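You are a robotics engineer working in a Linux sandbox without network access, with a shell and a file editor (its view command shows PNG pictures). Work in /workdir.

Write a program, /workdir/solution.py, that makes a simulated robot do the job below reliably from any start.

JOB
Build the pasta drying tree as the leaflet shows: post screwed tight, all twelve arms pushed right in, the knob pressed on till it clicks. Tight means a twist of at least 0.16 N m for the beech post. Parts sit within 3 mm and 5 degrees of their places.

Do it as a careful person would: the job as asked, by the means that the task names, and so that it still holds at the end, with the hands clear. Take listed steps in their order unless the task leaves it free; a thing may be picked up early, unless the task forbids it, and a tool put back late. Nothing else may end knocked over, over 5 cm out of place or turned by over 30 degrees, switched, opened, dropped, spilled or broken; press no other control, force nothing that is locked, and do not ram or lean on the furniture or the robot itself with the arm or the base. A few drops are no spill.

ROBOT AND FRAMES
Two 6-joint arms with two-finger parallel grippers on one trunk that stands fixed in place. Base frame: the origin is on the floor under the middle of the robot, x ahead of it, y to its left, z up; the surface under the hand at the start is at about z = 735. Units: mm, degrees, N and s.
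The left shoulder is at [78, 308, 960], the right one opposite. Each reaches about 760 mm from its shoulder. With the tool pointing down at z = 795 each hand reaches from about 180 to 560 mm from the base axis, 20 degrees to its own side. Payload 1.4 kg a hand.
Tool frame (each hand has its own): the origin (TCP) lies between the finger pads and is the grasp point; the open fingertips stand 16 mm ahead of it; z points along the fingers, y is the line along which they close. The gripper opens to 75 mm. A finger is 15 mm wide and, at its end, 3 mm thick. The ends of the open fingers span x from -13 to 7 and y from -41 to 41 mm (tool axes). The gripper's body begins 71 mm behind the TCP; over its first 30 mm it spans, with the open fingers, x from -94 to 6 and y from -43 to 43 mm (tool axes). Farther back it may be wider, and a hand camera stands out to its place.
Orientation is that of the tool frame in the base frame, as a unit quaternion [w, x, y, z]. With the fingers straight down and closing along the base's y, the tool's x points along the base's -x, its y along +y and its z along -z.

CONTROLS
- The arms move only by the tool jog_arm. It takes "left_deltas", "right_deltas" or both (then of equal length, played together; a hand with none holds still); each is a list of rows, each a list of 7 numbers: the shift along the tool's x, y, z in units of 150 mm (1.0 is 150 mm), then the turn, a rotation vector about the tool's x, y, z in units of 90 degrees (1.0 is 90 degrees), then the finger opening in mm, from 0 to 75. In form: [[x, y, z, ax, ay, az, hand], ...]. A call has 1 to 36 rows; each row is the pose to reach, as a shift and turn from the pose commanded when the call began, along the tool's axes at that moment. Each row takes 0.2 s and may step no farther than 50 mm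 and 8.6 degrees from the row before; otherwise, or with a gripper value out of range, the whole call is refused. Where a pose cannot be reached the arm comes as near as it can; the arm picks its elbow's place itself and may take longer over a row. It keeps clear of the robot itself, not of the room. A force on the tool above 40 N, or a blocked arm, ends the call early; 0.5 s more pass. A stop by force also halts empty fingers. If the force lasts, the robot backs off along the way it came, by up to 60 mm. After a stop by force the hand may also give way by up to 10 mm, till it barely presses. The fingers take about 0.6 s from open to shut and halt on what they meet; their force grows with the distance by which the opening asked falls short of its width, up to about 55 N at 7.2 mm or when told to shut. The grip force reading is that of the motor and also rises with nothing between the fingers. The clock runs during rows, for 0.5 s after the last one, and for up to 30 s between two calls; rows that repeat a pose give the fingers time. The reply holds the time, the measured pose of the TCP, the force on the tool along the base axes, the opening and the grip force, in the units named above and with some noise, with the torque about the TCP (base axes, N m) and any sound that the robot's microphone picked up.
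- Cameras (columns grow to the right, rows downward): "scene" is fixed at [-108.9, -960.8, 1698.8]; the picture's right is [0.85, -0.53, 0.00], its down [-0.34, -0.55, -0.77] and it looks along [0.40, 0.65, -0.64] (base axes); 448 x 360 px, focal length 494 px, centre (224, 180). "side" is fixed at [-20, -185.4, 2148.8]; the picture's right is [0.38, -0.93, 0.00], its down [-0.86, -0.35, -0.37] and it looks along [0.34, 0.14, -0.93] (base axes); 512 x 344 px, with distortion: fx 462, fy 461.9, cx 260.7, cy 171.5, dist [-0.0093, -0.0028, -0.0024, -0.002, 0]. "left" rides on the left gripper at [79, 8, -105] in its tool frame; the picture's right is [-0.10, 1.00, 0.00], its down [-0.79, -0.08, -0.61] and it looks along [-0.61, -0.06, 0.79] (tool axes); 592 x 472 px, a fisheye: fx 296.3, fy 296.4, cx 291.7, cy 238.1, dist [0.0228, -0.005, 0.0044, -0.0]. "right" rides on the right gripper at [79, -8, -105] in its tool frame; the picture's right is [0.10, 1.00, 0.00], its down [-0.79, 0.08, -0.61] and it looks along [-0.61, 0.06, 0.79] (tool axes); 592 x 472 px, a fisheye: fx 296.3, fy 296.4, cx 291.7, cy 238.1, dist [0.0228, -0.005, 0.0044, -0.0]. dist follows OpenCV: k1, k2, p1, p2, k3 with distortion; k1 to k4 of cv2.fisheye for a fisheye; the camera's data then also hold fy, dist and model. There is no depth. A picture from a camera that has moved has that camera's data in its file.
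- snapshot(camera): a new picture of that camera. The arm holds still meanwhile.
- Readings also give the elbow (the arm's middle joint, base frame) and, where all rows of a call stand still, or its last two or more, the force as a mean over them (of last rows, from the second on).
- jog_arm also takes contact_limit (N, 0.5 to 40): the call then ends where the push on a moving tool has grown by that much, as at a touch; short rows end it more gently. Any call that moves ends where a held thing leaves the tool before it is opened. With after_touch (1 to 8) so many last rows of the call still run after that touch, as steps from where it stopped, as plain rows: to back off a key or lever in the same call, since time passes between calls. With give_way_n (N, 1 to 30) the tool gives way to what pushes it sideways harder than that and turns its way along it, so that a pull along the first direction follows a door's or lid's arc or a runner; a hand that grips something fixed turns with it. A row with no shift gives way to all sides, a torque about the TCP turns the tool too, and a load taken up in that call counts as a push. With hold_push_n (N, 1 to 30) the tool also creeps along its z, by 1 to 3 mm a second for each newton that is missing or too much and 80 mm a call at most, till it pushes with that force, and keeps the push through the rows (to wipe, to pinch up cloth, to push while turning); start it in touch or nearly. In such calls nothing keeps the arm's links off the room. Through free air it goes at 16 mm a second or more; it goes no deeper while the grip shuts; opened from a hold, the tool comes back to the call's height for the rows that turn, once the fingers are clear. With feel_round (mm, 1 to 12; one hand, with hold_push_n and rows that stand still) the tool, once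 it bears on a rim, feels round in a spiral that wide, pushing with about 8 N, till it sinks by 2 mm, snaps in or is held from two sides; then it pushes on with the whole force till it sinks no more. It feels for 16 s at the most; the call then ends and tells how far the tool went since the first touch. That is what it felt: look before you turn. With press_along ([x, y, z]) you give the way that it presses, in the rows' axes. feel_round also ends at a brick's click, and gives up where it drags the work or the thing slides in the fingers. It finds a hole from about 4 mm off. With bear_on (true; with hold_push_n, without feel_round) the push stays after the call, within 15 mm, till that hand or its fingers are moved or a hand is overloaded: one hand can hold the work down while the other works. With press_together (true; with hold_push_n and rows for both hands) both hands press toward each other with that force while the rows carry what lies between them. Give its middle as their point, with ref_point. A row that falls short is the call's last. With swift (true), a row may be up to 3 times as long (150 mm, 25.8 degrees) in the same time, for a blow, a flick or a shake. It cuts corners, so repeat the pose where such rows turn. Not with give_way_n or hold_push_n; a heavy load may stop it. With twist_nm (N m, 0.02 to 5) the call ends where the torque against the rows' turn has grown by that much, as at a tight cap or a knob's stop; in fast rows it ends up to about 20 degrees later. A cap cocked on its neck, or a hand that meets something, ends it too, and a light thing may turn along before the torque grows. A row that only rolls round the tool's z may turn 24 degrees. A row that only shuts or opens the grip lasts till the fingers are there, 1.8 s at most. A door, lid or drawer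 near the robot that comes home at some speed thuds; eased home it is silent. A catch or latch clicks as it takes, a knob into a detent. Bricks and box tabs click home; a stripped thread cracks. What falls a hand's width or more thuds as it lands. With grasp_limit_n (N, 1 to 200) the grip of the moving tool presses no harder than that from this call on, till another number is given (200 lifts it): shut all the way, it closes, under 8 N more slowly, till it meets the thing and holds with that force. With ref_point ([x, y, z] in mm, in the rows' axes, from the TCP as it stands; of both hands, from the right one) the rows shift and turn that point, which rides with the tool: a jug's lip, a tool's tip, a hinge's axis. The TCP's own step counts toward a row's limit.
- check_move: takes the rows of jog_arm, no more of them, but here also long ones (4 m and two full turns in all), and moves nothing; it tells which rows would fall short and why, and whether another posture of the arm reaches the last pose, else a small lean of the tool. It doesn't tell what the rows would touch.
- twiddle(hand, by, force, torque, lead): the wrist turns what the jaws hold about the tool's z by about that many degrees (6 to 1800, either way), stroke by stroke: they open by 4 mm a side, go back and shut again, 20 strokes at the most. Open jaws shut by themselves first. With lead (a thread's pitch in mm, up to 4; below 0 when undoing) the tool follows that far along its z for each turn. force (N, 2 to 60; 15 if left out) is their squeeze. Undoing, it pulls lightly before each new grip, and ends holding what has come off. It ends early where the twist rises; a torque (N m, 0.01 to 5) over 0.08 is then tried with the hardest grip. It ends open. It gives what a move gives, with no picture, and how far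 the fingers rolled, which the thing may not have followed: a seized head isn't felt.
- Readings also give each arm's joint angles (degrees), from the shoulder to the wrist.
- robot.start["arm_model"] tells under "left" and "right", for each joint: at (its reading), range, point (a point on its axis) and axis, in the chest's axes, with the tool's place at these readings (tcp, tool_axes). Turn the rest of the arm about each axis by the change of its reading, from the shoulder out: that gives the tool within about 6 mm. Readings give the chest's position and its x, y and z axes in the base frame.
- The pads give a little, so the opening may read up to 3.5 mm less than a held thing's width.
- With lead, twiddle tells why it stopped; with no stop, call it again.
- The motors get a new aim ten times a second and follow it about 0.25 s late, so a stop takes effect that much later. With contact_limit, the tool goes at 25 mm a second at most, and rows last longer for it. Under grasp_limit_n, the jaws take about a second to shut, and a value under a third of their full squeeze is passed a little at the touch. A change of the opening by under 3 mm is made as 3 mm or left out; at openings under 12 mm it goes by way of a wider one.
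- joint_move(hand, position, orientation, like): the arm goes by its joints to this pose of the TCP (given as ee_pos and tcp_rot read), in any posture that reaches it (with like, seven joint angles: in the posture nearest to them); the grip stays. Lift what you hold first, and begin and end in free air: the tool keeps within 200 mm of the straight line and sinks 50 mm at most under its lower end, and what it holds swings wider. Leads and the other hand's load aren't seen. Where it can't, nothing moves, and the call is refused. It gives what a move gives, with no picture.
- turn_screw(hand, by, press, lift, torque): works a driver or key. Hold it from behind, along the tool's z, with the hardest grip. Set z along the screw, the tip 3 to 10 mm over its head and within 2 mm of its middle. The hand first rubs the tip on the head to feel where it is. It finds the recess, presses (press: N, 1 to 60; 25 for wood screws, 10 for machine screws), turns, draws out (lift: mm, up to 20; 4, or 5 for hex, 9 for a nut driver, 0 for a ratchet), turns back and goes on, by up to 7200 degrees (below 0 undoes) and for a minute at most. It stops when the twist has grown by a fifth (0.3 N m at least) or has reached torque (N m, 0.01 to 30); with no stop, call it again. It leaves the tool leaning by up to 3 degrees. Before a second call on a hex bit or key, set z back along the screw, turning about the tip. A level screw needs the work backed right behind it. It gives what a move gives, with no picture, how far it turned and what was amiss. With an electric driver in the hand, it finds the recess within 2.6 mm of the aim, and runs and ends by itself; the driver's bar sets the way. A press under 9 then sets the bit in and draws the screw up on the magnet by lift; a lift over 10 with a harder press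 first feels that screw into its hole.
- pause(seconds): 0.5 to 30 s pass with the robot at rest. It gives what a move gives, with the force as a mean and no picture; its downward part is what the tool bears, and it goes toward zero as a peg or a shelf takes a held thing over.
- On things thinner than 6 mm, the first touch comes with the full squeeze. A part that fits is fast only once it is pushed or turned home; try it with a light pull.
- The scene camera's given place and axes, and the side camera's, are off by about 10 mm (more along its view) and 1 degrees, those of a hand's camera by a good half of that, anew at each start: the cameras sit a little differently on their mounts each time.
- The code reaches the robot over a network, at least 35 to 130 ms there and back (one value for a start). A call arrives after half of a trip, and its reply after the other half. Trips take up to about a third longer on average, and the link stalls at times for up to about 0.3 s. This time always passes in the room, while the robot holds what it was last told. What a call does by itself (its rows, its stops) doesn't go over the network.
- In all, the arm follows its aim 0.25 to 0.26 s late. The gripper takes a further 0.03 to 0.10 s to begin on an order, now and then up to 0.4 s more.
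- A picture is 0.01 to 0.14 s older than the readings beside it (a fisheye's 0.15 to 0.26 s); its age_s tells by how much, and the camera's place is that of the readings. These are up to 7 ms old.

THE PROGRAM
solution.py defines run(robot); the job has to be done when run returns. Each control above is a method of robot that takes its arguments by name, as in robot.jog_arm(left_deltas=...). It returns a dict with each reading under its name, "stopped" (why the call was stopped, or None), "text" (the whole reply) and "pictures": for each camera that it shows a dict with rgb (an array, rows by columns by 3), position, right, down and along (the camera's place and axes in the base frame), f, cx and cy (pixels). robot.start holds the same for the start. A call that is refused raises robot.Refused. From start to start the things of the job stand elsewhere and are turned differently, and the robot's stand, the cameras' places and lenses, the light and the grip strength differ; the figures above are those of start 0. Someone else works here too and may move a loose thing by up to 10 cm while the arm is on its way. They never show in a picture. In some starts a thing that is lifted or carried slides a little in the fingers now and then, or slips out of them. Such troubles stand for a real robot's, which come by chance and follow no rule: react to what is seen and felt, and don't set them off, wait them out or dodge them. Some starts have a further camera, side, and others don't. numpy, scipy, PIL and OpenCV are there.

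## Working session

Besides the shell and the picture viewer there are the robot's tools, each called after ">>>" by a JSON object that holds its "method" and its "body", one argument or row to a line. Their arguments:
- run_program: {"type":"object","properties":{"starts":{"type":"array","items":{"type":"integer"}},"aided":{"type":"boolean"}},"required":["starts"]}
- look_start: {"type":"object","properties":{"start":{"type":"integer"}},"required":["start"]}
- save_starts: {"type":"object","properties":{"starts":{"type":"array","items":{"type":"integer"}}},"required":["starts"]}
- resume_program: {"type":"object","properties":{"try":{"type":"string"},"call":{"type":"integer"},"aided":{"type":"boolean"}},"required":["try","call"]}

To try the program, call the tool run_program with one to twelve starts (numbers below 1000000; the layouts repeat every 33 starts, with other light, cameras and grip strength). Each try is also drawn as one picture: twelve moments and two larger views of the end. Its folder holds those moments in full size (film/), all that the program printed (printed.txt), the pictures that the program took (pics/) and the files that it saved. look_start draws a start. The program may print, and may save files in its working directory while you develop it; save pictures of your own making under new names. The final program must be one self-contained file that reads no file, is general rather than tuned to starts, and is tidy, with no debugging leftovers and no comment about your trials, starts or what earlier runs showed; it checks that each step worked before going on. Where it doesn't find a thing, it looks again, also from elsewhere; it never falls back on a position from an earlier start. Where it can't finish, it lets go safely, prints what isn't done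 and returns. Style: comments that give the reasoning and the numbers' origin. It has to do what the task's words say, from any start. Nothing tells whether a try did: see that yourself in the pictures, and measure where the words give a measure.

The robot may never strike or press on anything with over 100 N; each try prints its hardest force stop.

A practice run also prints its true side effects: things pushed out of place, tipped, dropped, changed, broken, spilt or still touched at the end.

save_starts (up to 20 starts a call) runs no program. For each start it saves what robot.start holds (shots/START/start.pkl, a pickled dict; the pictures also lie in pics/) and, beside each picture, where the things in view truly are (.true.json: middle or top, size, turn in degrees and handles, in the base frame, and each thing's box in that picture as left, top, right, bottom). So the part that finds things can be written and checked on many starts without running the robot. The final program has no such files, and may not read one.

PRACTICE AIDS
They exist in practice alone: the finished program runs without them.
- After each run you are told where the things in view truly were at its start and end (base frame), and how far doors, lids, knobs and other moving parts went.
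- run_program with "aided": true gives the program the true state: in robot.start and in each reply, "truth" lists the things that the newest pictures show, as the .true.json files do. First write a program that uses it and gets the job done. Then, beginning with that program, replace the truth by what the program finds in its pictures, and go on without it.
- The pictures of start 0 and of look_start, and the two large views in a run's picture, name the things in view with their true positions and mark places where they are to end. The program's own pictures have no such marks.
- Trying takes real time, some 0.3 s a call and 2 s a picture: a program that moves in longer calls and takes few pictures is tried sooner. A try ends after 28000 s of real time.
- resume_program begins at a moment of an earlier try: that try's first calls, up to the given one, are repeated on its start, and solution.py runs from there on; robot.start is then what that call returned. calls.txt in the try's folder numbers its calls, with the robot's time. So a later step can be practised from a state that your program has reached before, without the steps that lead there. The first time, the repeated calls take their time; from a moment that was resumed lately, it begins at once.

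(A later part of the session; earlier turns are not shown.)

```bash
cd /workdir && cat > t_sv.py <<'EOF'
from harness import *
g=load(None); os.chdir('/tmp/rp'); g['DBG']['file']=sys.stdout
r=Plain(g,'/workdir/runs/'+sys.argv[1]); g['DBG']['robot']=r; job=g['Job'](r); save=drawer(g); 
pic=job.picture
def picture(arm):
    g['DBG']['n']+=1; v=pic(arm); v.n=g['DBG']['n']; return v
job.picture=picture
t0=time.time(); job.survey(); save(); print('cpu',time.time()-t0)
for t in job.things:
    if t.pose is not None: print(t.name, g['carry'](t.pose,[0,0,75*(t.name=='dowel')]).round(1), t.pose[:3,2].round(2))
EOF
python3 t_sv.py 011_start9 > /tmp/o.txt; grep -n -E "stray|cpu" /tmp/o.txt; tail -18 /tmp/o.txt; grep "see l dowel" /tmp/o.txt | head -30 | cut -c1-150
```

```text
251:cpu 13.163523435592651
cpu 13.163523435592651
rack [513.  257.9 757.2] [0. 0. 1.]
rack [ 464.2 -377.2  757. ] [0. 0. 1.]
foot [626.6  12.5 735.1] [-0.  0.  1.]
post [370.5 197.7 756. ] [ 0.72 -0.7  -0.  ]
knob [ 410.4 -181.   748.5] [-0.67 -0.75  0.05]
dowel [529.6 163.9 756.1] [ 0.99  0.11 -0.  ]
dowel [521.6 201.3 757. ] [ 0.99  0.13 -0.  ]
dowel [516.5 239.1 756.7] [ 0.99  0.13 -0.  ]
dowel [511.5 276.8 756.9] [0.99 0.13 0.  ]
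dowel [502.7 352.4 756.7] [ 0.99  0.13 -0.01]
dowel [502.1 353.  757. ] [ 0.99  0.13 -0.01]
dowel [ 445.4 -471.   756.3] [ 0.98 -0.2   0.  ]
dowel [ 453.6 -433.7  757.2] [ 0.98 -0.2   0.  ]
dowel [ 460.9 -396.3  756.9] [ 0.98 -0.2   0.  ]
dowel [ 468.5 -359.1  756.8] [ 0.98 -0.2   0.  ]
dowel [ 476.1 -321.9  756.4] [ 0.98 -0.2   0.  ]
dowel [ 483.7 -284.6  756.5] [ 0.98 -0.2  -0.  ]
[8]   see l dowel n=50 share=0.98 m=7 res=0.17 [ 6.35  2.42 -2.36  0.04  0.66 -1.13  0.05]
[8]   see l dowel n=70 share=1.00 m=5 res=0.15 [-4.31  0.17 -0.27  0.01  0.27  0.07  0.14]
[8]   see l dowel n=66 share=0.98 m=4 res=0.21 [ 1.19 -1.14 -0.22 -0.05  0.11 -0.31  0.12]
[8]   see l dowel n=58 share=0.90 m=4 res=0.14 [-2.74 -2.79  0.31 -0.16  0.1  -0.36  0.07]
[8]   see l dowel n=58 share=0.98 m=2 res=0.15 [ 2.91  1.86 -1.44  0.02  0.39 -0.23 -0.02]
[8]   see l dowel n=69 share=1.00 m=6 res=0.12 [-3.76 -0.72  0.63 -0.07  0.14  0.33  0.1 ]
[8]   see l dowel n=66 share=0.97 m=2 res=0.15 [ 0.91 -1.38 -0.03 -0.1   0.06 -0.08  0.11]
[8]   see l dowel n=62 share=0.94 m=4 res=0.22 [-1.97 -1.85  1.11 -0.13  0.01 -0.24 -0.11]
[8]   see l dowel n=58 share=1.00 m=4 res=0.16 [ 3.23  1.65 -1.94 -0.02  0.62  0.06  0.05]
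[8]   see l dowel n=70 share=1.00 m=5 res=0.13 [-3.98 -0.53  0.32 -0.04  0.18  0.14  0.11]
[8]   see l dowel n=66 share=1.00 m=4 res=0.13 [-1.36 -1.38  0.39 -0.05 -0.1  -0.15  0.17]
[8]   see l dowel n=64 share=0.91 m=2 res=0.16 [-1.31 -1.1   0.82 -0.06 -0.03 -0.2   0.06]
[8]   see l dowel n=60 share=0.98 m=1 res=0.08 [ 1.14  1.14 -0.66  0.    0.22  0.24  0.01]
[8]   see l dowel n=68 share=1.00 m=2 res=0.11 [-2.18 -0.2   0.32 -0.01  0.09  0.12  0.07]
[8]   see l dowel n=68 share=1.00 m=2 res=0.13 [-0.15 -0.85  0.37 -0.02 -0.08 -0.12  0.12]
[8]   see l dowel n=64 share=0.97 m=0 res=0.16 [-0.45 -1.06  0.06 -0.07  0.02 -0.1  -0.01]
[8]   see l dowel n=60 share=1.00 m=2 res=0.14 [ 1.73  0.58 -1.22 -0.04  0.41  0.52  0.06]
[8]   see l dowel n=68 share=1.00 m=2 res=0.11 [-2.7   0.01  0.4   0.01  0.16 -0.1   0.1 ]
[8]   see l dowel n=66 share=0.95 m=2 res=0.13 [ 0.88 -0.69  0.11 -0.03 -0.01 -0.14  0.13]
[8]   see l dowel n=68 share=0.97 m=3 res=0.16 [-1.43 -1.29  0.12 -0.04 -0.02 -0.37  0.03]
[8]   see l dowel n=46 share=1.00 m=4 res=0.20 [ 2.83  1.38 -1.96 -0.07  0.64  0.55  0.  ]
[8]   see l dowel n=37 share=1.00 m=7 res=0.10 [-4.62 -1.21  1.03 -0.02  0.15  0.04  0.11]
[8]   see l dowel n=34 share=0.97 m=1 res=0.10 [ 1.75 -0.44 -0.13 -0.04  0.02 -0.11 -0.06]
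[8]   see l dowel n=44 share=0.98 m=7 res=0.14 [-2.5  -1.44  0.93 -0.03  0.03 -0.36 -0.01]
[8]   see l dowel n=40 share=0.99 m=11 res=0.18 [ 1.53 -1.09  0.05 -0.03 -0.36 -0.18 -0.37]
[8]   see l dowel n=22 share=0.82 m=5 res=0.10 [ 5.2   2.02 -4.14  0.25 -0.1   0.28 -0.12]
[8]   see l dowel n=17 share=0.96 m=2 res=0.24 [ 4.33  0.51 -0.67  0.04 -0.05  0.06 -0.15]
[8]   see l dowel n=42 share=0.99 m=12 res=0.13 [-0.57 -0.88 -0.36 -0.02 -0.33 -0.29 -0.38]
[8]   see l dowel n=34 share=0.76 m=19 res=0.34 [-5.48 -6.53  7.85 -0.53  0.18 -0.48 -0.33]
[8]   see l dowel n=26 share=1.00 m=3 res=0.17 [ 4.14  2.17 -2.22  0.13 -0.11 -0.22 -0.17]
```

```bash
cd /workdir && grep -n "see . dowel" /tmp/o.txt | awk '{split($7,a,"="); split($8,b,"="); if (b[2]+0>15 || a[2]+0<0.7) print}' | cut -c1-150 | head -30; grep -v dowel /tmp/o.txt | cut -c1-140 | sed -n 1,70p
```

```text
59:[8]   see r dowel n=29 share=1.00 m=0 res=0.14 [-0.86  0.62  0.23  0.04  0.07  0.03 -0.06]
66:[8]   see r dowel n=32 share=1.00 m=0 res=0.12 [-0.04  0.28  0.29  0.03  0.04 -0.03 -0.07]
67:[8]   see l dowel n=64 share=0.97 m=0 res=0.16 [-0.45 -1.06  0.06 -0.07  0.02 -0.1  -0.01]
68:[8]   see r dowel n=38 share=0.95 m=0 res=0.12 [ 0.51 -0.51 -0.14 -0.03 -0.11 -0.01 -0.07]
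70:[8]   see r dowel n=40 share=1.00 m=0 res=0.11 [-1.54 -0.29 -0.43 -0.02 -0.    0.03 -0.03]
81:[8]   see r dowel n=21 share=1.00 m=0 res=0.07 [-1.22  0.3  -0.26 -0.01 -0.03  0.13 -0.02]
162:[8]   see l dowel n=60 share=0.98 m=0 res=0.11 [ 0.19  0.19 -0.18 -0.01  0.06  0.01  0.02]
230:[8]   see l dowel n=64 share=0.97 m=0 res=0.16 [-0.35  0.03 -0.05 -0.    0.01  0.01  0.03]
[0] play l rows=5 t=1.5 at [ 281.8  320.  1051.2] lag [-0.  -0.5  0.1 -0.  -0.  -0.1] F [0 0 0] w 75.0   
[0] play r rows=5 t=1.5 at [ 281.8 -319.2 1051.2] lag [-0.1 -0.3  0.1  0.  -0.  -0. ] F [0 0 0] w 75.0   
[1]   see l fingers n=71 share=0.95 m=4 res=0.14 [-8.68 -1.16  1.51 -0.01  0.1  -0.38 -0.03]
[2]   see r fingers n=70 share=0.99 m=3 res=0.09 [ 4.65  2.31 -1.97  0.16  0.1  -0.42 -0.03]
[2] play l rows=9 t=3.8 at [ 438.3  239.4 1043.1] lag [ 0.  -0.5 -0.1  0.   0.  -0. ] F [0 0 0] w 75.0   
[2] play r rows=9 t=3.8 at [ 438.3 -239.4 1043.1] lag [ 0.   0.5 -0.1 -0.   0.   0. ] F [0 0 0] w 75.0   
[3]   see l fingers n=71 share=0.94 m=1 res=0.24 [ 0.05 -0.12 -0.01 -0.05 -0.08 -0.11 -0.03]
[4]   see r fingers n=68 share=0.95 m=1 res=0.10 [-0.07 -0.02  0.23 -0.01 -0.09  0.11 -0.03]
[4] play l rows=10 t=6.3 at [ 343.   136.6 1040.9] lag [-0.3 -0.5  0.1 -0.  -0.  -0.1] F [0 0 0] w 75.0   
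[4] play r rows=10 t=6.3 at [ 343.  -136.6 1040.9] lag [-0.3  0.5  0.1  0.  -0.   0.1] F [0 0 0] w 75.0   
[5]   see l fingers n=70 share=0.99 m=2 res=0.15 [-0.18  0.08  0.28 -0.01 -0.04 -0.02 -0.04]
[6]   see r fingers n=71 share=0.97 m=0 res=0.10 [ 0.02  0.04 -0.07 -0.04  0.01 -0.04  0.  ]
[6] play l rows=10 t=8.8 at [ 408.4  358.9 1040.2] lag [-0.1  0.5 -0.1 -0.   0.   0. ] F [0 0 0] w 75.0   
[6] play r rows=10 t=8.8 at [ 408.4 -358.9 1040.2] lag [-0.1 -0.5 -0.1  0.   0.  -0. ] F [0 0 0] w 75.0   
[7]   see l fingers n=71 share=0.97 m=0 res=0.11 [-0.04 -0.02  0.04  0.02  0.02 -0.01 -0.03]
[8]   see r fingers n=71 share=0.95 m=0 res=0.08 [-0.01  0.03 -0.08 -0.01 -0.   -0.03 -0.  ]
[8] rack 1 [0.77, 0.79, 0.68, 0.74] [522. 279.   0.] 10
[8]   see l rack n=411 share=0.97 m=3 res=0.14 [-0.07 -1.24  3.26  2.94 -0.89 -0.03 -0.05]
[8]   see l rack n=396 share=0.96 m=6 res=0.15 [-12.25   3.21   1.04   0.16   0.16  -0.14   0.04]
[8]   see l rack n=348 share=0.96 m=3 res=0.21 [ 2.69  3.09  0.31  0.11  0.08  0.14 -0.09]
[8]   see l rack n=386 share=0.91 m=2 res=0.17 [-0.32 -1.79  1.06 -0.27 -0.22 -0.09 -0.05]
[8] rack -1 [0.8, 0.82, 0.52, 0.78] [ 465. -375.    0.] -14
[8]   see r rack n=371 share=0.94 m=1 res=0.15 [ 0.13 -1.35 -1.76  0.5  -0.07  0.47 -0.24]
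[8]   see r rack n=230 share=0.97 m=1 res=0.11 [-4.89  0.07  0.18  0.06  0.17  0.07  0.09]
[8]   see r rack n=351 share=0.95 m=4 res=0.14 [ 1.   -5.72  0.16 -0.42  0.23 -0.02 -0.  ]
[8]   see r rack n=357 share=0.99 m=1 res=0.13 [-0.47 -0.47  0.08 -0.13 -0.15  0.12  0.04]
[8]   see l rack n=347 share=0.95 m=1 res=0.21 [ 1.06  1.62 -0.14  0.06  0.04  0.11 -0.05]
[8]   see l rack n=173 share=0.99 m=10 res=0.16 [-16.21  -2.18  -1.98   0.12  -0.18  -2.03  -0.31]
[8]   see r rack n=245 share=0.98 m=3 res=0.12 [ 2.75 -1.18  0.06 -0.03 -0.17 -0.06 -0.18]
[8]   see r rack n=351 share=0.95 m=2 res=0.15 [-0.81 -1.1  -0.58  0.01  0.16 -0.03  0.02]
[8]   see l rack n=411 share=0.97 m=1 res=0.14 [-1.37  0.52 -0.38  0.07  0.13  0.02  0.08]
[8]   see r rack n=371 share=0.94 m=1 res=0.15 [-0.69  1.02 -0.65  0.1   0.06 -0.01 -0.04]
[8]   see l rack n=400 share=0.96 m=2 res=0.15 [ 0.27 -0.99  0.84  0.   -0.1  -0.13  0.11]
[8]   see l rack n=213 share=1.00 m=11 res=0.23 [-1.43 -0.59  0.05 -0.01 -0.15 -0.1  -0.4 ]
[8]   see r rack n=224 share=0.97 m=2 res=0.16 [ 0.89  0.42  1.43  0.09 -0.13  0.02 -0.16]
[8]   see r rack n=230 share=0.97 m=1 res=0.12 [ 0.21  0.83 -0.   -0.01  0.01  0.06  0.1 ]
[8]   see l rack n=386 share=0.91 m=1 res=0.17 [-0.1  -1.48  0.65 -0.18 -0.07 -0.03  0.03]
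[8]   see l rack n=220 share=0.69 m=2 res=0.20 [ 0.77 -0.69  1.98 -0.14  0.    0.04 -0.1 ]
[8]   see r rack n=236 share=0.91 m=2 res=0.17 [ 0.97 -0.6  -0.17 -0.08 -0.13 -0.02 -0.18]
[8]   see r rack n=357 share=0.99 m=2 res=0.14 [-1.22  0.47 -0.4   0.01  0.03  0.02  0.09]
[8] foot 1.2 [621.  12.   0.]
[8]   see l foot n=22 share=0.59 m=1 res=0.16 [ 5.93  2.37  0.1   0.03 -0.03  0.03 -0.01]
[8]   see r foot n=34 share=0.94 m=1 res=0.13 [ 0.9  -2.52  0.52 -0.05 -0.14 -0.05  0.07]
[8]   see l foot n=31 share=1.00 m=0 res=0.10 [ 0.49  1.41  0.02 -0.01  0.    0.07  0.02]
[8]   see r foot n=25 share=0.92 m=0 res=0.11 [ 0.15 -0.37 -0.21 -0.02  0.02 -0.02 -0.  ]
[8]   see l foot n=52 share=0.85 m=2 res=0.11 [-0.42 -1.06  1.19 -0.03 -0.09 -0.08  0.1 ]
[8]   see r foot n=56 share=0.93 m=0 res=0.12 [ 0.95 -0.11  0.88  0.01 -0.12 -0.02  0.02]
[8]   see l foot n=44 share=0.91 m=1 res=0.15 [ 0.65 -0.01  1.11 -0.07 -0.11  0.01  0.1 ]
[8]   see r foot n=39 share=0.97 m=1 res=0.12 [ 1.04 -1.3   0.25 -0.05 -0.06 -0.09  0.07]
[8] post lying 0.62 [456. 117.   0.] -42
[8] post standing 0.64 [381. 177.   0.]
[8]   see l post n=79 share=0.97 m=5 res=0.14 [ 0.67  3.13  5.25  0.88  0.94 -2.07  0.2 ]
[8]   see r post n=68 share=0.71 m=7 res=0.17 [ 3.09 -4.57 -4.27 -0.84 -0.58  0.14 -0.19]
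[8]   see l post n=27 share=1.00 m=0 res=0.12 [ 0.    0.07  0.21  0.02 -0.05 -0.07  0.02]
[8]   see l post n=84 share=0.99 m=7 res=0.20 [ 0.21 -0.1  -0.69  0.29  0.1  -0.37  0.22]
[8]   see r post n=76 share=0.90 m=2 res=0.20 [-0.09  0.34 -1.99 -0.23 -0.15  0.14 -0.  ]
[8]   see l post n=79 share=0.98 m=8 res=0.23 [ 0.36  0.09 -0.38  0.16 -0.22 -0.35  0.3 ]
[8]   see r post n=63 share=0.87 m=1 res=0.14 [ 1.43 -0.89 -0.76 -0.17 -0.12  0.01 -0.04]
[8] holes 9.83 [9.83 0.74]
[8]   see l post n=138 share=0.95 m=6 res=0.14 [-1.68  1.68  1.08 -2.32  2.61  0.14  0.25]
[8]   see r post n=152 share=0.77 m=3 res=0.27 [ 1.79 -1.65 -2.5   0.57 -1.12  0.02  0.06]
[8]   see l post n=26 share=1.00 m=0 res=0.10 [-0.38 -0.66  0.3  -0.06  0.03 -0.03  0.03]
[8]   see l post n=144 share=0.95 m=7 res=0.17 [ 0.18 -0.78 -0.01 -0.37  0.46 -0.37  0.24]
[8]   see r post n=158 share=0.84 m=2 res=0.20 [ 0.26 -0.64 -0.65 -0.01 -0.17  0.05  0.15]
[8]   see l post n=139 share=0.97 m=7 res=0.22 [ 0.02 -0.45 -0.54 -0.14  0.12 -0.22  0.29]
[8]   see r post n=138 share=0.88 m=2 res=0.22 [ 1.16 -0.26 -0.9   0.03 -0.24 -0.02  0.13]
[8] knob 0.97 [ 393. -201.    0.]
[8]   see l knob n=26 share=0.93 m=2 res=0.18 [-0.89  3.18 -1.66 -0.11  0.3   9.51 -0.03]
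[8]   see r knob n=28 share=0.94 m=2 res=0.16 [-3.4  -1.89 -0.93 -0.45  0.43 -1.07  0.05]
[8]   see r knob n=39 share=0.92 m=1 res=0.08 [-0.74  0.04 -0.82 -0.46  0.47 -0.45 -0.08]
```

```bash
cd /workdir && grep -n "see . dowel" /tmp/o.txt | python3 -c "
import sys,re
for l in sys.stdin:
    m=float(re.search(r' m=(\S+)',l)[1]); sh=float(re.search(r'share=(\S+)',l)[1]); v=[float(x) for x in l.split('[')[-1].strip(']\n').split()]
    if m>15 or sh<.7 or max(map(abs,v))>8: print(l[:130].rstrip())
"
```

```text
75:[8]   see r dowel n=38 share=0.84 m=38 res=0.23 [-7.53 11.05 12.35  0.98  0.12  0.69 -0.25]
76:[8]   see r dowel n=38 share=0.88 m=2 res=0.13 [-4.77 24.41  5.9  -0.1   0.95  2.24 -0.03]
92:[8]   see l dowel n=34 share=0.76 m=19 res=0.34 [-5.48 -6.53  7.85 -0.53  0.18 -0.48 -0.33]
99:[8]   see l dowel n=27 share=0.48 m=1 res=0.18 [ 0.43  1.64 -1.82  0.14  0.14  0.13  0.03]
231:[8]   see l dowel n=34 share=0.59 m=2 res=0.18 [ 0.6  -0.58  1.62 -0.05  0.01  0.01 -0.05]
232:[8]   see l dowel n=36 share=0.47 m=25 res=0.23 [-2.62 -1.22  5.12 -0.1   0.08 -0.08  0.12]
233:[8]   see l dowel n=36 share=0.61 m=2 res=0.19 [ 1.27 -0.19  0.2  -0.02 -0.06  0.03  0.02]
234:[8]   see l dowel n=36 share=0.68 m=3 res=0.13 [ 0.88 -0.59  1.48 -0.03 -0.01  0.01 -0.06]
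```

```bash
cd /workdir && python3 - <<'EOF'
import re
def sub(f,a,b,n=1):
    s=open(f).read(); assert s.count(a)>=1,(f,a); 
    if n==1: assert s.count(a)==1,(f,a,s.count(a))
    open(f,'w').write(s.replace(a,b))
P='src/p5_post.py'
sub(P,'''    def review(self, views, things, least=0.7):
        """Fits things to pictures taken before; True if each fits well in at least one."""
        best = np.zeros(len(things))
        for view in views:
            self.drift(view.arm, view.q)
            best = np.maximum(best, [self.see(view, thing) or 0 for thing in things])
        return bool((best > least).all())
''','''    def review(self, views, *things):
        """Fits things to pictures taken before; for each, how well it fits the best of them."""
        best = np.zeros(len(things))
        for view in views:
            self.drift(view.arm, view.q)
            best = np.maximum(best, [self.see(view, thing, doubt=False) or 0 for thing in things])
        return best
''')
sub(P,"if self.review(views, [thing]):","if self.review(views, thing) > 0.7:")
sub(P,"self.review(sorted(own, key=lambda view: norm(view.q - best.q)), [rack])","self.review(sorted(own, key=lambda view: norm(view.q - best.q)), rack)")
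sub(P,"if not self.review(views, list(self.racks.values())):","if self.review(views, *self.racks.values()).min() < 0.65:")
sub(P,"return score > 0.8 and self.review(views, [post])","return score > 0.8 and self.review(views, post) > 0.7")
sub(P,"return score > 0.25 and self.review(views, [tree], 0.5)","return score > 0.25 and self.review(views, tree) > 0.5")
sub(P,'''        for thing in self.scene():
            self.loosen(thing, 3 * thing.freedom)
            if not self.review(views, [thing], 0.65):
                thing.pose = None
''','''        known = self.scene()
        for thing in known:
            self.loosen(thing, 3 * thing.freedom)
        for thing, fit in zip(known, self.review(views, *known)):
            if fit < 0.65:
                thing.pose = None
''')
sub(P,"        self.review(views, self.scene())\n","")
sub('src/p2_vision.py','''        others = self.solids(without=[thing]) if thing.solids else []
''','''        if thing.solids and max(s.r for s in thing.solids) * view.focal[0] < 3.3 * norm(centre - eye):
            return None
        others = self.solids(without=[thing]) if thing.solids else []
''')
sub('src/p3_motion.py','''        """A picture, and how well each of these things fits it."""
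        view = self.picture(arm)
        return view, [self.see(view, thing) for thing in things]''','''        """A picture, and how well each of these things fits it. Only the first may have moved far."""
        view = self.picture(arm)
        return view, [self.see(view, thing, doubt=thing is things[0]) for thing in things]''')
EOF
cat > sub.py <<'EOF'
def sub(f,a,b,n=1):
    f='/workdir/src/'+{1:'p1_base',2:'p2_vision',3:'p3_motion',4:'p4_job',5:'p5_post',6:'p6_arms'}[f]+'.py' if isinstance(f,int) else f
    s=open(f).read(); assert s.count(a)==n,(f,a,s.count(a))
    open(f,'w').write(s.replace(a,b))
EOF
python3 t_sv.py 011_start9 | tail -18; rm /tmp/rp/state*.bin
cat > h2.py <<'EOF'
def dry(job):
    knob=job.knob; print(place(knob.pose),knob.pose[:3,2])
    for arm in job.arms:
        for pitch in (-115,-90,-65,-52,-47,-42,42,47,52,65,90,115):
            tools=knob.pose@knob_grasps(AROUND,[pitch])
            q=arm.rough_reading_for(tools); q2=arm.rough_reading_for(backed(tools,HOVER))
            for i in np.flatnonzero((tools[:,2,2]<-.5)):
                if min(leeway(q[i]),leeway(q2[i]))>0: print(arm.name,pitch,AROUND[i],tools[i,:3,2].round(2),tools[i,:3,0].round(2),leeway(q[i]).round(),job.clearance(arm,q[i][None],[knob],50,False,(),True).round(1),job.own_room(arm,q[i][None],job.hand_balls(arm,50)).round(1))
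EOF
./hh.sh h2.py 14
```

```text
cpu 11.758252620697021
rack [513.1 257.9 757. ] [-0.  0.  1.]
rack [ 464.3 -377.   756.8] [ 0. -0.  1.]
foot [626.5  12.8 735.1] [-0. -0.  1.]
post [370.7 197.9 756.1] [ 0.72 -0.7  -0.  ]
knob [ 410.3 -180.4  749.1] [-0.67 -0.74  0.05]
dowel [530.2 163.1 756.4] [ 0.99  0.1  -0.01]
dowel [522.  200.7 757.2] [ 0.99  0.12 -0.  ]
dowel [517.3 238.5 756.8] [ 0.99  0.12 -0.  ]
dowel [512.2 276.3 757. ] [0.99 0.13 0.  ]
dowel [507.8 314.1 756.9] [ 0.99  0.13 -0.  ]
dowel [502.9 351.9 757. ] [ 0.99  0.13 -0.  ]
dowel [ 446.  -470.   756.4] [ 0.98 -0.2   0.  ]
dowel [ 454.1 -432.8  757.4] [ 0.98 -0.2  -0.  ]
dowel [ 461.5 -395.5  756.8] [ 0.98 -0.2  -0.  ]
dowel [ 469.3 -358.4  756.6] [ 0.98 -0.2  -0.01]
dowel [ 476.8 -321.1  756.7] [ 0.98 -0.2  -0.  ]
dowel [ 484.2 -283.8  756.6] [ 0.98 -0.2  -0.  ]
[228.16 -83.18 749.88] [-0.71  0.7   0.03]
left -90 0 [-0.03  0.02 -1.  ] [-0.71  0.7   0.03] 39.0 [-21.4] [-21.4]
left -90 15 [-0.21 -0.16 -0.96] [-0.71  0.7   0.03] 46.0 [-14.8] [-14.8]
left -90 30 [-0.37 -0.34 -0.86] [-0.71  0.7   0.03] 52.0 [-9.7] [2.2]
left -90 45 [-0.52 -0.49 -0.71] [-0.71  0.7   0.03] 43.0 [-13.8] [7.2]
left -90 345 [ 0.16  0.21 -0.97] [-0.71  0.7   0.03] 28.0 [-22.7] [-22.7]
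left -65 0 [ 0.28 -0.28 -0.92] [-0.66  0.65 -0.39] 60.0 [-63.1] [-63.1]
left -65 15 [ 0.11 -0.44 -0.89] [-0.73  0.57 -0.38] 53.0 [-52.3] [-52.3]
left -65 30 [-0.04 -0.6  -0.8 ] [-0.8   0.49 -0.33] 49.0 [-42.7] [-42.7]
left -65 45 [-0.17 -0.74 -0.65] [-0.86  0.43 -0.27] 46.0 [-34.8] [-34.8]
left -65 315 [ 0.73  0.17 -0.66] [-0.44  0.86 -0.27] 39.0 [-76.3] [-76.3]
left -65 330 [ 0.6   0.04 -0.8 ] [-0.51  0.8  -0.33] 52.0 [-68.4] [-68.4]
left -65 345 [ 0.44 -0.11 -0.89] [-0.58  0.72 -0.38] 65.0 [-64.5] [-64.5]
left -52 0 [ 0.42 -0.41 -0.81] [-0.58  0.57 -0.59] 46.0 [-72.4] [-72.4]
left -52 15 [ 0.27 -0.56 -0.78] [-0.69  0.45 -0.57] 40.0 [-66.7] [-66.7]
left -52 30 [ 0.14 -0.7  -0.7 ] [-0.79  0.35 -0.51] 36.0 [-61.7] [-61.7]
left -52 45 [ 0.03 -0.82 -0.58] [-0.88  0.25 -0.41] 34.0 [-57.6] [-57.6]
left -52 315 [ 0.81 -0.02 -0.58] [-0.27  0.87 -0.41] 34.0 [-90.3] [-90.3]
left -52 330 [ 0.7  -0.14 -0.7 ] [-0.36  0.79 -0.51] 46.0 [-84.5] [-84.5]
left -52 345 [ 0.56 -0.27 -0.78] [-0.46  0.68 -0.57] 54.0 [-78.4] [-78.4]
left -47 0 [ 0.47 -0.46 -0.75] [-0.54  0.53 -0.66] 42.0 [-74.7] [-74.7]
left -47 15 [ 0.33 -0.6  -0.73] [-0.66  0.4  -0.63] 36.0 [-71.1] [-71.1]
left -47 30 [ 0.21 -0.72 -0.66] [-0.77  0.29 -0.56] 32.0 [-67.9] [-67.9]
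left -47 45 [ 0.11 -0.83 -0.54] [-0.87  0.18 -0.46] 30.0 [-65.4] [-65.4]
left -47 315 [ 0.83 -0.1  -0.54] [-0.19  0.87 -0.46] 32.0 [-87.] [-87.]
left -47 330 [ 0.73 -0.2  -0.66] [-0.3   0.77 -0.57] 44.0 [-82.9] [-82.9]
left -47 345 [ 0.6  -0.33 -0.73] [-0.41  0.65 -0.63] 49.0 [-78.7] [-78.7]
left -42 0 [ 0.51 -0.51 -0.69] [-0.49  0.49 -0.72] 37.0 [-76.3] [-76.3]
left -42 15 [ 0.39 -0.63 -0.67] [-0.63  0.35 -0.69] 32.0 [-74.7] [-74.7]
left -42 30 [ 0.28 -0.75 -0.6 ] [-0.75  0.22 -0.62] 29.0 [-73.5] [-73.5]
left -42 330 [ 0.75 -0.27 -0.61] [-0.23  0.75 -0.62] 42.0 [-80.4] [-80.4]
left -42 345 [ 0.63 -0.38 -0.67] [-0.36  0.62 -0.69] 44.0 [-78.2] [-78.2]
right -115 0 [-0.32  0.32 -0.89] [-0.63  0.63  0.45] 42.0 [-7.3] [-7.3]
right -115 15 [-0.49  0.15 -0.86] [-0.56  0.7   0.44] 40.0 [-5.9] [-0.5]
right -115 30 [-0.64 -0.01 -0.77] [-0.49  0.78  0.4 ] 28.0 [-11.3] [-0.]
right -115 315 [ 0.13  0.77 -0.63] [-0.85  0.42  0.33] 12.0 [-50.8] [-50.8]
right -115 330 [-0.    0.64 -0.77] [-0.78  0.48  0.4 ] 19.0 [-29.6] [-29.6]
right -115 345 [-0.16  0.48 -0.86] [-0.71  0.55  0.44] 31.0 [-15.9] [-15.9]
right -90 0 [-0.03  0.02 -1.  ] [-0.71  0.7   0.03] 27.0 [-30.6] [-30.6]
right -90 15 [-0.21 -0.16 -0.96] [-0.71  0.7   0.03] 28.0 [-30.] [-30.]
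right -90 30 [-0.37 -0.34 -0.86] [-0.71  0.7   0.03] 25.0 [-12.5] [-12.5]
right -90 330 [ 0.33  0.38 -0.87] [-0.71  0.7   0.03] 12.0 [-46.5] [-46.5]
right -90 345 [ 0.16  0.21 -0.97] [-0.71  0.7   0.03] 25.0 [-35.1] [-35.1]
right -65 0 [ 0.28 -0.28 -0.92] [-0.66  0.65 -0.39] 10.0 [-70.6] [-70.6]
right -65 15 [ 0.11 -0.44 -0.89] [-0.73  0.57 -0.38] 15.0 [-65.3] [-65.3]
right -65 30 [-0.04 -0.6  -0.8 ] [-0.8   0.49 -0.33] 18.0 [-54.8] [-54.8]
right -52 15 [ 0.27 -0.56 -0.78] [-0.69  0.45 -0.57] 7.0 [-79.1] [-79.1]
right 42 150 [ 0.75 -0.27 -0.61] [ 0.23 -0.75  0.62] 37.0 [-106.7] [-106.7]
right 42 165 [ 0.63 -0.38 -0.67] [ 0.36 -0.62  0.69] 42.0 [-101.4] [-101.4]
right 42 180 [ 0.51 -0.51 -0.69] [ 0.49 -0.49  0.72] 32.0 [-99.8] [-99.8]
right 42 195 [ 0.39 -0.63 -0.67] [ 0.63 -0.35  0.69] 21.0 [-96.8] [-96.8]
right 47 135 [ 0.83 -0.1  -0.54] [ 0.19 -0.87  0.46] 30.0 [-107.7] [-107.7]
right 47 150 [ 0.73 -0.2  -0.66] [ 0.3  -0.77  0.57] 39.0 [-100.5] [-100.5]
right 47 165 [ 0.6  -0.33 -0.73] [ 0.41 -0.65  0.63] 48.0 [-98.1] [-98.1]
right 47 180 [ 0.47 -0.46 -0.75] [ 0.54 -0.53  0.66] 37.0 [-94.4] [-94.4]
right 47 195 [ 0.33 -0.6  -0.73] [ 0.66 -0.4   0.63] 24.0 [-90.6] [-90.6]
right 52 135 [ 0.81 -0.02 -0.58] [ 0.27 -0.87  0.41] 32.0 [-104.6] [-104.6]
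right 52 150 [ 0.7  -0.14 -0.7 ] [ 0.36 -0.79  0.51] 42.0 [-102.] [-102.]
right 52 165 [ 0.56 -0.27 -0.78] [ 0.46 -0.68  0.57] 51.0 [-97.8] [-97.8]
right 52 180 [ 0.42 -0.41 -0.81] [ 0.58 -0.57  0.59] 41.0 [-92.4] [-92.4]
right 52 195 [ 0.27 -0.56 -0.78] [ 0.69 -0.45  0.57] 27.0 [-86.] [-86.]
right 65 135 [ 0.73  0.17 -0.66] [ 0.44 -0.86  0.27] 31.0 [-108.9] [-108.9]
right 65 150 [ 0.6   0.04 -0.8 ] [ 0.51 -0.8   0.33] 38.0 [-97.2] [-97.2]
right 65 165 [ 0.44 -0.11 -0.89] [ 0.58 -0.72  0.38] 48.0 [-90.] [-90.]
right 65 180 [ 0.28 -0.28 -0.92] [ 0.66 -0.65  0.39] 51.0 [-83.9] [-83.9]
right 65 195 [ 0.11 -0.44 -0.89] [ 0.73 -0.57  0.38] 34.0 [-76.3] [-76.3]
right 65 210 [-0.04 -0.6  -0.8 ] [ 0.8  -0.49  0.33] 18.0 [-67.6] [-67.6]
right 90 135 [ 0.48  0.52 -0.71] [ 0.71 -0.7  -0.03] 10.0 [-90.6] [-90.6]
right 90 150 [ 0.33  0.38 -0.87] [ 0.71 -0.7  -0.03] 19.0 [-70.8] [-70.8]
right 90 165 [ 0.16  0.21 -0.97] [ 0.71 -0.7  -0.03] 32.0 [-61.4] [-61.4]
right 90 180 [-0.03  0.02 -1.  ] [ 0.71 -0.7  -0.03] 46.0 [-50.9] [-50.9]
right 90 195 [-0.21 -0.16 -0.96] [ 0.71 -0.7  -0.03] 43.0 [-39.4] [-39.4]
right 90 210 [-0.37 -0.34 -0.86] [ 0.71 -0.7  -0.03] 24.0 [-33.] [-33.]
right 115 150 [-0.    0.64 -0.77] [ 0.78 -0.48 -0.4 ] 11.0 [-53.7] [-53.7]
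right 115 165 [-0.16  0.48 -0.86] [ 0.71 -0.55 -0.44] 25.0 [-42.2] [-42.2]
right 115 180 [-0.32  0.32 -0.89] [ 0.63 -0.63 -0.45] 32.0 [-28.2] [-28.2]
right 115 195 [-0.49  0.15 -0.86] [ 0.56 -0.7  -0.44] 31.0 [-12.7] [-12.7]
right 115 210 [-0.64 -0.01 -0.77] [ 0.49 -0.78 -0.4 ] 26.0 [-9.4] [2.4]
14 robot s 0 pics 0 cpu 0.1
```

```bash
cd /workdir && python3 - <<'EOF'
from sub import sub
sub(4,'''def knob_grasps(turns, pitches):
    """By the ball; at pitch 0 from straight above a standing knob."""
    turn, pitch = combinations(turns, pitches)
    return backed(frame(pointing(turn, pitch), BALL_Z * Z), 4)''','''def knob_grasps(turns, pitches, back=4):
    """By the ball; at pitch 0 from straight above a standing knob."""
    turn, pitch = combinations(turns, pitches)
    return backed(frame(pointing(turn, pitch), BALL_Z * Z), back)''')
sub(5,'''                self.lay_down(knob, knob_grasps(AROUND, (-115, -90, -65, 65, 90, 115)), knob_grasps([0], [52]),
                              self.arms)''','''                pitches = np.outer([1, -1], [60, 75, 90, 105, 120, 135]).ravel()
                self.lay_down(knob, knob_grasps(np.arange(0, 360, 7.5), pitches, 8), knob_grasps([0], [52]), self.arms)''')
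EOF
(time ./hh.sh h1.py $(seq 0 32)) > /tmp/all.txt 2>&1; grep -E "FAIL|WARN|robot s|route short|real|Error" /tmp/all.txt | cut -c1-200
```

```text
[0] route short by -3.58 [ 8.82 50.74]
[0] WARN leeway -0.25 left ['push_level', 'turn_tree', 'withdraw'] [ 17.  30.  60.  88.  57. -87.]
[0] WARN leeway -8.45 right ['push_level', 'turn_tree', 'withdraw'] [ 15.  32.  52.  96.  57. -90.]
[0] WARN leeway -7.79 right ['take', 'rest', 'travel'] [ 13.  29.  55.  96.  59. -85.]
0 robot s 433 pics 103 cpu 4.3
[2] WARN leeway -9.76 right ['push_level', 'turn_tree', 'withdraw'] [  9.  27.  59.  98.  57. -97.]
[2] WARN leeway -9.03 right ['take', 'rest', 'travel'] [  8.  25.  61.  97.  59. -91.]
2 robot s 430 pics 104 cpu 3.4
[4] route short by -3.12 [ 8.89 50.74]
[4] WARN leeway -2.31 left ['push_level', 'turn_tree', 'withdraw'] [ 13.  29.  62.  90.  57. -92.]
[4] WARN leeway -0.5 left ['take2', 'take', 'travel'] [ 10.  27.  63.  89.  57. -87.]
[4] WARN leeway -6.77 right ['push_level', 'turn_tree', 'withdraw'] [ 19.  33.  50.  95.  57. -86.]
[4] WARN leeway -2.4 right ['take2', 'take', 'travel'] [ 18.  30.  54.  90.  59. -79.]
4 robot s 434 pics 104 cpu 4.0
[6] WARN leeway -0.01 left ['push_level', 'turn_tree', 'withdraw'] [ 11.  26.  66.  88.  58. -95.]
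[6] WARN leeway -11.28 right ['push_level', 'turn_tree', 'withdraw'] [ 20.  39.  40.  99.  54. -85.]
[6] WARN leeway -10.43 right ['take', 'rest', 'travel'] [ 19.  37.  43.  98.  56. -80.]
6 robot s 419 pics 102 cpu 4.0
[8] route short by -6.96 [15.2  50.74]
[8] WARN leeway -0.58 left ['push_level', 'turn_tree', 'withdraw'] [   3.   26.   72.   89.   58. -104.]
8 FAIL Mishap('no way to move the dowel') ['assemble', 'fit_level', 'fetch_dowels', 'lay_down'] 4
8 robot s 318 pics 70 cpu 2.7
[10] route short by -0.83 [31.85 13.49]
10 FAIL Mishap('the post is out of reach') ['assemble', 'screw_post'] 0
10 robot s 81 pics 11 cpu 1.2
[12] WARN leeway -3.31 left ['push_level', 'turn_tree', 'withdraw'] [  9.  26.  67.  91.  57. -97.]
[12] WARN leeway -3.33 right ['push_level', 'turn_tree', 'withdraw'] [ 23.  32.  51.  91.  57. -80.]
[12] WARN leeway -0.27 right ['take2', 'take', 'travel'] [ 20.  30.  57.  88.  58. -81.]
12 robot s 422 pics 101 cpu 3.2
14 FAIL Mishap('no way to move the knob') ['assemble', 'park_knob', 'lay_down'] 0
14 robot s 0 pics 0 cpu 0.2
[16] route short by -0.37 [22.22 24.98]
[16] WARN leeway -5.14 right ['fit_level', 'line_up', 'travel'] [  -1.   30.   67.   93.   58. -109.]
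[16] WARN leeway -4.45 right ['fit_level', 'line_up', 'glide'] [  -0.   30.   68.   92.   58. -108.]
[16] WARN leeway -1.04 right ['fit_level', 'line_up', 'glide'] [   4.   27.   71.   89.   57. -103.]
[16] WARN leeway -0.27 right ['fit_level', 'push_level', 'bear'] [   6.   26.   72.   88.   55. -102.]
[16] WARN leeway -1.18 right ['assemble', 'fit_level', 'push_level'] [   6.   26.   72.   89.   55. -101.]
[16] WARN leeway -15.25 right ['push_level', 'turn_tree', 'withdraw'] [   3.   31.   54.  103.   58. -104.]
[16] WARN leeway -10.17 right ['take2', 'take', 'travel'] [   0.   28.   60.   98.   57. -104.]
16 robot s 431 pics 103 cpu 4.2
[18] WARN leeway -0.26 right ['fit_level', 'line_up', 'travel'] [   6.   29.   69.   88.   57. -101.]
[18] WARN leeway -10.67 right ['push_level', 'turn_tree', 'withdraw'] [ 10.  31.  54.  99.  57. -96.]
[18] WARN leeway -9.89 right ['take', 'rest', 'travel'] [  9.  28.  56.  98.  59. -90.]
18 robot s 430 pics 100 cpu 3.8
[20] WARN leeway -0.53 left ['push_level', 'turn_tree', 'withdraw'] [   6.   27.   70.   89.   57. -101.]
[20] WARN leeway -6.58 left ['push_level', 'turn_tree', 'withdraw'] [   6.   28.   63.   95.   57. -101.]
[20] WARN leeway -1.41 left ['take2', 'take', 'travel'] [  3.  28.  66.  89.  60. -96.]
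[20] WARN leeway -5.83 right ['push_level', 'turn_tree', 'withdraw'] [ 25.  38.  41.  94.  57. -78.]
[20] WARN leeway -5.34 right ['take', 'rest', 'travel'] [ 23.  36.  45.  93.  59. -73.]
20 robot s 430 pics 103 cpu 3.5
[22] WARN leeway -2.13 right ['fit_level', 'line_up', 'travel'] [  -1.   45.   54.   90.   59. -110.]
[22] WARN leeway -1.3 right ['fit_level', 'line_up', 'glide'] [  -0.   44.   55.   89.   58. -109.]
[22] WARN leeway -109.76 left ['push_level', 'turn_tree', 'withdraw'] [ 25.  60. -90.  97.  57. -77.]
[22] WARN leeway -103.69 left ['take2', 'take', 'travel'] [ 24.  58. -84.  94.  58. -74.]
[22] WARN leeway -8.6 right ['fit_level', 'line_up', 'travel'] [  -1.   46.   46.   97.   59. -110.]
[22] WARN leeway -7.75 right ['fit_level', 'line_up', 'glide'] [  -0.   45.   48.   96.   58. -109.]
[22] WARN leeway -3.4 right ['fit_level', 'line_up', 'glide'] [   4.   42.   53.   91.   58. -104.]
[22] WARN leeway -2.46 right ['fit_level', 'push_level', 'bear'] [   5.   41.   54.   90.   56. -103.]
[22] WARN leeway -3.77 right ['assemble', 'fit_level', 'push_level'] [   5.   42.   52.   92.   55. -103.]
[22] WARN leeway -0.72 right ['fit_level', 'push_level', 'bear'] [   8.   40.   57.   89.   51. -100.]
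[22] WARN leeway -1.69 right ['fit_level', 'push_level', 'bear'] [   9.   40.   57.   90.   46. -100.]
[22] WARN leeway -1.11 right ['fit_level', 'push_level', 'bear'] [   8.   40.   57.   89.   49. -100.]
[22] WARN leeway -0.65 right ['fit_level', 'push_level', 'turn_tree'] [  7.  39.  59.  89.  55. -99.]
[22] WARN leeway -109.76 left ['push_level', 'turn_tree', 'withdraw'] [ 25.  57. -90.  99.  57. -77.]
[22] WARN leeway -103.58 left ['take2', 'take', 'travel'] [ 24.  56. -84.  96.  58. -74.]
[22] WARN leeway -21.11 right ['fit_level', 'line_up', 'travel'] [  -1.   52.   28.  109.   59. -110.]
[22] WARN leeway -20.19 right ['fit_level', 'line_up', 'glide'] [  -1.   51.   30.  108.   59. -110.]
[22] WARN leeway -13.84 right ['fit_level', 'line_up', 'glide'] [   3.   46.   39.  102.   58. -105.]
[22] WARN leeway -12.33 right ['fit_level', 'push_level', 'bear'] [   5.   44.   42.  100.   56. -104.]
[22] WARN leeway -14.23 right ['assemble', 'fit_level', 'push_level'] [   5.   46.   38.  102.   55. -103.]
[22] WARN leeway -9.16 right ['fit_level', 'push_level', 'bear'] [   7.   42.   45.   97.   57. -101.]
[22] WARN leeway -10.2 right ['fit_level', 'push_level', 'bear'] [   7.   42.   45.   98.   52. -101.]
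[22] WARN leeway -11.25 right ['fit_level', 'push_level', 'bear'] [   8.   42.   45.   99.   46. -101.]
[22] WARN leeway -10.62 right ['fit_level', 'push_level', 'bear'] [   8.   42.   45.   99.   49. -101.]
[22] WARN leeway -109.91 right ['push_level', 'turn_tree', 'withdraw'] [   2.   54.  -90.  119.   58. -106.]
[22] WARN leeway -103.62 right ['take', 'rest', 'travel'] [   2.   52.  -84.  118.   59. -102.]
22 robot s 448 pics 104 cpu 3.3
[24] WARN leeway -1.57 left ['push_level', 'turn_tree', 'withdraw'] [ 15.  29.  61.  90.  57. -90.]
[24] WARN leeway -7.26 right ['push_level', 'turn_tree', 'withdraw'] [ 17.  33.  51.  95.  57. -87.]
[24] WARN leeway -6.67 right ['take', 'rest', 'travel'] [ 16.  30.  53.  95.  59. -82.]
24 robot s 420 pics 101 cpu 3.3
26 FAIL Mishap('no way to move the dowel') ['assemble', 'fit_level', 'fetch_dowels', 'lay_down'] 0
26 robot s 183 pics 25 cpu 1.9
28 FAIL Mishap('no way to move the dowel') ['assemble', 'fit_level', 'fetch_dowels', 'lay_down'] 4
28 robot s 321 pics 72 cpu 2.9
[30] route short by -2.02 [17.46 50.74]
[30] WARN leeway -3.44 left ['push_level', 'turn_tree', 'withdraw'] [   2.   28.   70.   91.   58. -106.]
[30] WARN leeway -0.31 left ['take2', 'take', 'travel'] [  -1.   28.   70.   88.   57. -101.]
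[30] WARN leeway -9.51 left ['push_level', 'turn_tree', 'withdraw'] [   2.   29.   63.   98.   58. -106.]
[30] WARN leeway -4.25 left ['take2', 'take', 'travel'] [  -2.   29.   63.   92.   58. -102.]
[30] WARN leeway -7.46 right ['push_level', 'turn_tree', 'withdraw'] [ 29.  44.  32.  95.  57. -74.]
[30] WARN leeway -6.86 right ['take', 'rest', 'travel'] [ 27.  40.  36.  95.  59. -69.]
30 robot s 451 pics 107 cpu 3.8
[32] WARN leeway -3.31 left ['push_level', 'turn_tree', 'withdraw'] [  9.  26.  67.  91.  57. -97.]
[32] WARN leeway -3.33 right ['push_level', 'turn_tree', 'withdraw'] [ 23.  32.  51.  91.  57. -80.]
[32] WARN leeway -2.99 right ['take', 'rest', 'travel'] [ 21.  30.  54.  91.  59. -75.]
32 robot s 431 pics 104 cpu 3.2
[1] WARN leeway -5.41 right ['fit_level', 'line_up', 'travel'] [ 11.  36.  58.  93.  57. -90.]
[1] WARN leeway -4.81 right ['fit_level', 'line_up', 'glide'] [ 12.  36.  59.  93.  57. -89.]
[1] WARN leeway -1.91 right ['fit_level', 'line_up', 'glide'] [ 16.  35.  60.  90.  57. -84.]
[1] WARN leeway -0.95 right ['fit_level', 'push_level', 'bear'] [ 17.  35.  60.  89.  57. -83.]
[1] WARN leeway -1.98 right ['assemble', 'fit_level', 'push_level'] [ 17.  36.  58.  90.  54. -82.]
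[1] WARN leeway -18.99 right ['push_level', 'turn_tree', 'withdraw'] [ 15.  41.  37. 107.  57. -85.]
[1] WARN leeway -17.63 right ['take', 'rest', 'travel'] [ 14.  38.  41. 106.  59. -80.]
1 robot s 415 pics 101 cpu 3.1
[3] route short by -2.42 [12.44 50.74]
3 FAIL Mishap('no way to move the dowel') ['assemble', 'fit_level', 'fetch_dowels', 'lay_down'] 0
3 robot s 183 pics 25 cpu 2.4
5 FAIL Mishap('no way to move the dowel') ['assemble', 'fit_level', 'fetch_dowels', 'lay_down'] 3
5 robot s 268 pics 57 cpu 2.1
7 FAIL Mishap('no way to move the dowel') ['assemble', 'fit_level', 'fetch_dowels', 'lay_down'] 0
7 robot s 176 pics 22 cpu 1.5
[9] WARN leeway -2.33 right ['fit_level', 'line_up', 'travel'] [   4.   28.   69.   90.   58. -101.]
[9] WARN leeway -1.67 right ['fit_level', 'line_up', 'glide'] [   5.   27.   70.   90.   58. -100.]
[9] WARN leeway -12.85 right ['push_level', 'turn_tree', 'withdraw'] [  8.  29.  55. 101.  57. -96.]
[9] WARN leeway -9.69 right ['take2', 'take', 'travel'] [ 10.  27.  56.  98.  60. -90.]
9 robot s 426 pics 100 cpu 3.4
[11] WARN body -38.55 left ['fetch_post', 'lift', 'glide']
[11] WARN body -18.83 left ['assemble', 'mount_post', 'travel']
[11] route short by -2.66 [ 8.91 50.74]
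11 FAIL Mishap('no way to move the dowel') ['assemble', 'fit_level', 'fetch_dowels', 'lay_down'] 1
11 robot s 234 pics 37 cpu 3.0
[13] WARN body -14.33 left ['assemble', 'screw_post', 'withdraw']
[13] WARN body -9.44 left ['screw_post', 'rest', 'travel']
[13] WARN leeway -0.67 right ['fit_level', 'line_up', 'travel'] [   2.   25.   76.   89.   58. -106.]
[13] WARN leeway -0.01 right ['fit_level', 'line_up', 'glide'] [   3.   24.   76.   88.   58. -105.]
[13] WARN leeway -10.18 right ['push_level', 'turn_tree', 'withdraw'] [   6.   25.   63.   98.   57. -100.]
[13] WARN leeway -9.5 right ['take', 'rest', 'travel'] [  6.  23.  65.  97.  59. -95.]
13 robot s 410 pics 101 cpu 3.1
[15] WARN leeway -0.88 left ['push_level', 'turn_tree', 'withdraw'] [ 16.  30.  61.  89.  57. -89.]
[15] WARN leeway -7.82 right ['push_level', 'turn_tree', 'withdraw'] [ 16.  32.  52.  96.  57. -89.]
[15] WARN leeway -7.2 right ['take', 'rest', 'travel'] [ 15.  30.  54.  95.  59. -83.]
[15] route short by -2.33 [33.92  7.32]
[15] route short by -3.11 [14.01  8.74]
15 robot s 426 pics 101 cpu 4.3
[17] WARN leeway -2.13 left ['push_level', 'turn_tree', 'withdraw'] [ 17.  29.  60.  90.  63. -88.]
[17] WARN leeway -6.77 right ['push_level', 'turn_tree', 'withdraw'] [ 19.  33.  50.  95.  57. -86.]
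[17] WARN leeway -6.21 right ['take', 'rest', 'travel'] [ 17.  31.  52.  94.  59. -80.]
17 robot s 431 pics 103 cpu 3.4
[19] WARN leeway -0.53 left ['push_level', 'turn_tree', 'withdraw'] [   6.   27.   70.   89.   57. -101.]
19 FAIL Mishap('no way to move the dowel') ['assemble', 'fit_level', 'fetch_dowels', 'lay_down'] 4
19 robot s 317 pics 69 cpu 2.5
[21] WARN body -11.17 left ['assemble', 'screw_post', 'withdraw']
[21] WARN leeway -0.75 left ['push_level', 'turn_tree', 'withdraw'] [ 13.  22.  71.  89.  63. -92.]
[21] WARN leeway -0.86 right ['push_level', 'turn_tree', 'withdraw'] [ 25.  30.  54.  89.  57. -78.]
[21] WARN leeway -0.68 right ['take', 'rest', 'travel'] [ 23.  28.  57.  89.  59. -73.]
21 robot s 451 pics 104 cpu 4.5
[23] WARN leeway -3.13 right ['fit_level', 'line_up', 'travel'] [   2.   30.   68.   91.   58. -106.]
[23] WARN leeway -2.45 right ['fit_level', 'line_up', 'glide'] [   3.   29.   69.   90.   58. -105.]
[23] WARN leeway -13.31 right ['push_level', 'turn_tree', 'withdraw'] [   6.   30.   54.  101.   57. -101.]
[23] WARN leeway -11.16 right ['take2', 'take', 'travel'] [  5.  30.  56.  99.  59. -95.]
23 robot s 422 pics 100 cpu 3.4
[25] WARN body -24.37 left ['assemble', 'screw_post', 'withdraw']
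[25] WARN leeway -6.96 right ['push_level', 'turn_tree', 'withdraw'] [ 10.  22.  67.  95.  57. -96.]
[25] WARN leeway -4.82 right ['take2', 'take', 'travel'] [ 10.  21.  68.  93.  58. -90.]
25 robot s 434 pics 104 cpu 4.2
[27] WARN leeway -2.05 left ['push_level', 'turn_tree', 'withdraw'] [ 13.  46.  46.  90.  57. -93.]
[27] WARN leeway -10.36 left ['push_level', 'turn_tree', 'withdraw'] [ 13.  49.  34.  98.  57. -93.]
[27] WARN leeway -5.99 left ['take2', 'take', 'travel'] [ 13.  44.  41.  94.  60. -87.]
[27] WARN leeway -3.48 right ['fit_level', 'line_up', 'travel'] [ 11.  48.  43.  91.  57. -94.]
[27] WARN leeway -2.85 right ['fit_level', 'line_up', 'glide'] [ 12.  48.  44.  91.  57. -93.]
[27] WARN leeway -0.5 right ['assemble', 'fit_level', 'push_level'] [ 18.  47.  43.  88.  54. -87.]
[27] WARN leeway -110.04 left ['push_level', 'turn_tree', 'withdraw'] [ 13.  57. -90. 111.  57. -93.]
[27] WARN leeway -103.85 left ['take2', 'take', 'travel'] [ 12.  56. -84. 108.  58. -90.]
[27] WARN leeway -12.5 right ['fit_level', 'line_up', 'travel'] [ 11.  52.  30. 100.  57. -94.]
[27] WARN leeway -11.73 right ['fit_level', 'line_up', 'glide'] [ 12.  51.  31. 100.  57. -93.]
[27] WARN leeway -8.3 right ['fit_level', 'line_up', 'glide'] [ 16.  50.  34.  96.  57. -89.]
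[27] WARN leeway -7.21 right ['fit_level', 'push_level', 'bear'] [ 17.  49.  34.  95.  57. -87.]
[27] WARN leeway -9.93 right ['assemble', 'fit_level', 'push_level'] [ 18.  52.  29.  98.  54. -87.]
[27] WARN leeway -5.42 right ['fit_level', 'push_level', 'bear'] [ 19.  49.  35.  93.  57. -85.]
[27] WARN leeway -5.16 right ['fit_level', 'push_level', 'bear'] [ 20.  49.  35.  93.  54. -85.]
[27] WARN leeway -4.64 right ['fit_level', 'push_level', 'bear'] [ 20.  49.  35.  93.  48. -85.]
[27] WARN leeway -5.42 right ['fit_level', 'push_level', 'bear'] [ 19.  49.  35.  93.  57. -85.]
[27] WARN leeway -110.04 right ['push_level', 'turn_tree', 'withdraw'] [ 17.  57. -90. 108.  57. -88.]
[27] WARN leeway -104.11 right ['take', 'rest', 'travel'] [ 14.  53. -84. 110.  58. -87.]
27 robot s 449 pics 103 cpu 3.9
[29] WARN leeway -0.98 left ['push_level', 'turn_tree', 'withdraw'] [ 22.  35.  53.  89.  57. -81.]
[29] WARN leeway -2.57 right ['fit_level', 'line_up', 'travel'] [   4.   31.   67.   91.   57. -102.]
[29] WARN leeway -1.91 right ['fit_level', 'line_up', 'glide'] [   5.   30.   67.   90.   57. -101.]
[29] WARN leeway -13.14 right ['push_level', 'turn_tree', 'withdraw'] [  9.  32.  52. 101.  56. -97.]
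[29] WARN leeway -12.21 right ['take', 'rest', 'travel'] [  8.  30.  55. 100.  59. -91.]
29 robot s 447 pics 106 cpu 3.7
[31] WARN leeway -0.88 left ['push_level', 'turn_tree', 'withdraw'] [ 16.  30.  61.  89.  57. -89.]
[31] WARN leeway -7.82 right ['push_level', 'turn_tree', 'withdraw'] [ 16.  32.  52.  96.  57. -89.]
[31] WARN leeway -3.32 right ['take2', 'take', 'travel'] [ 11.  30.  57.  91.  56. -88.]
31 robot s 417 pics 101 cpu 3.4
real	1m24.904s
```

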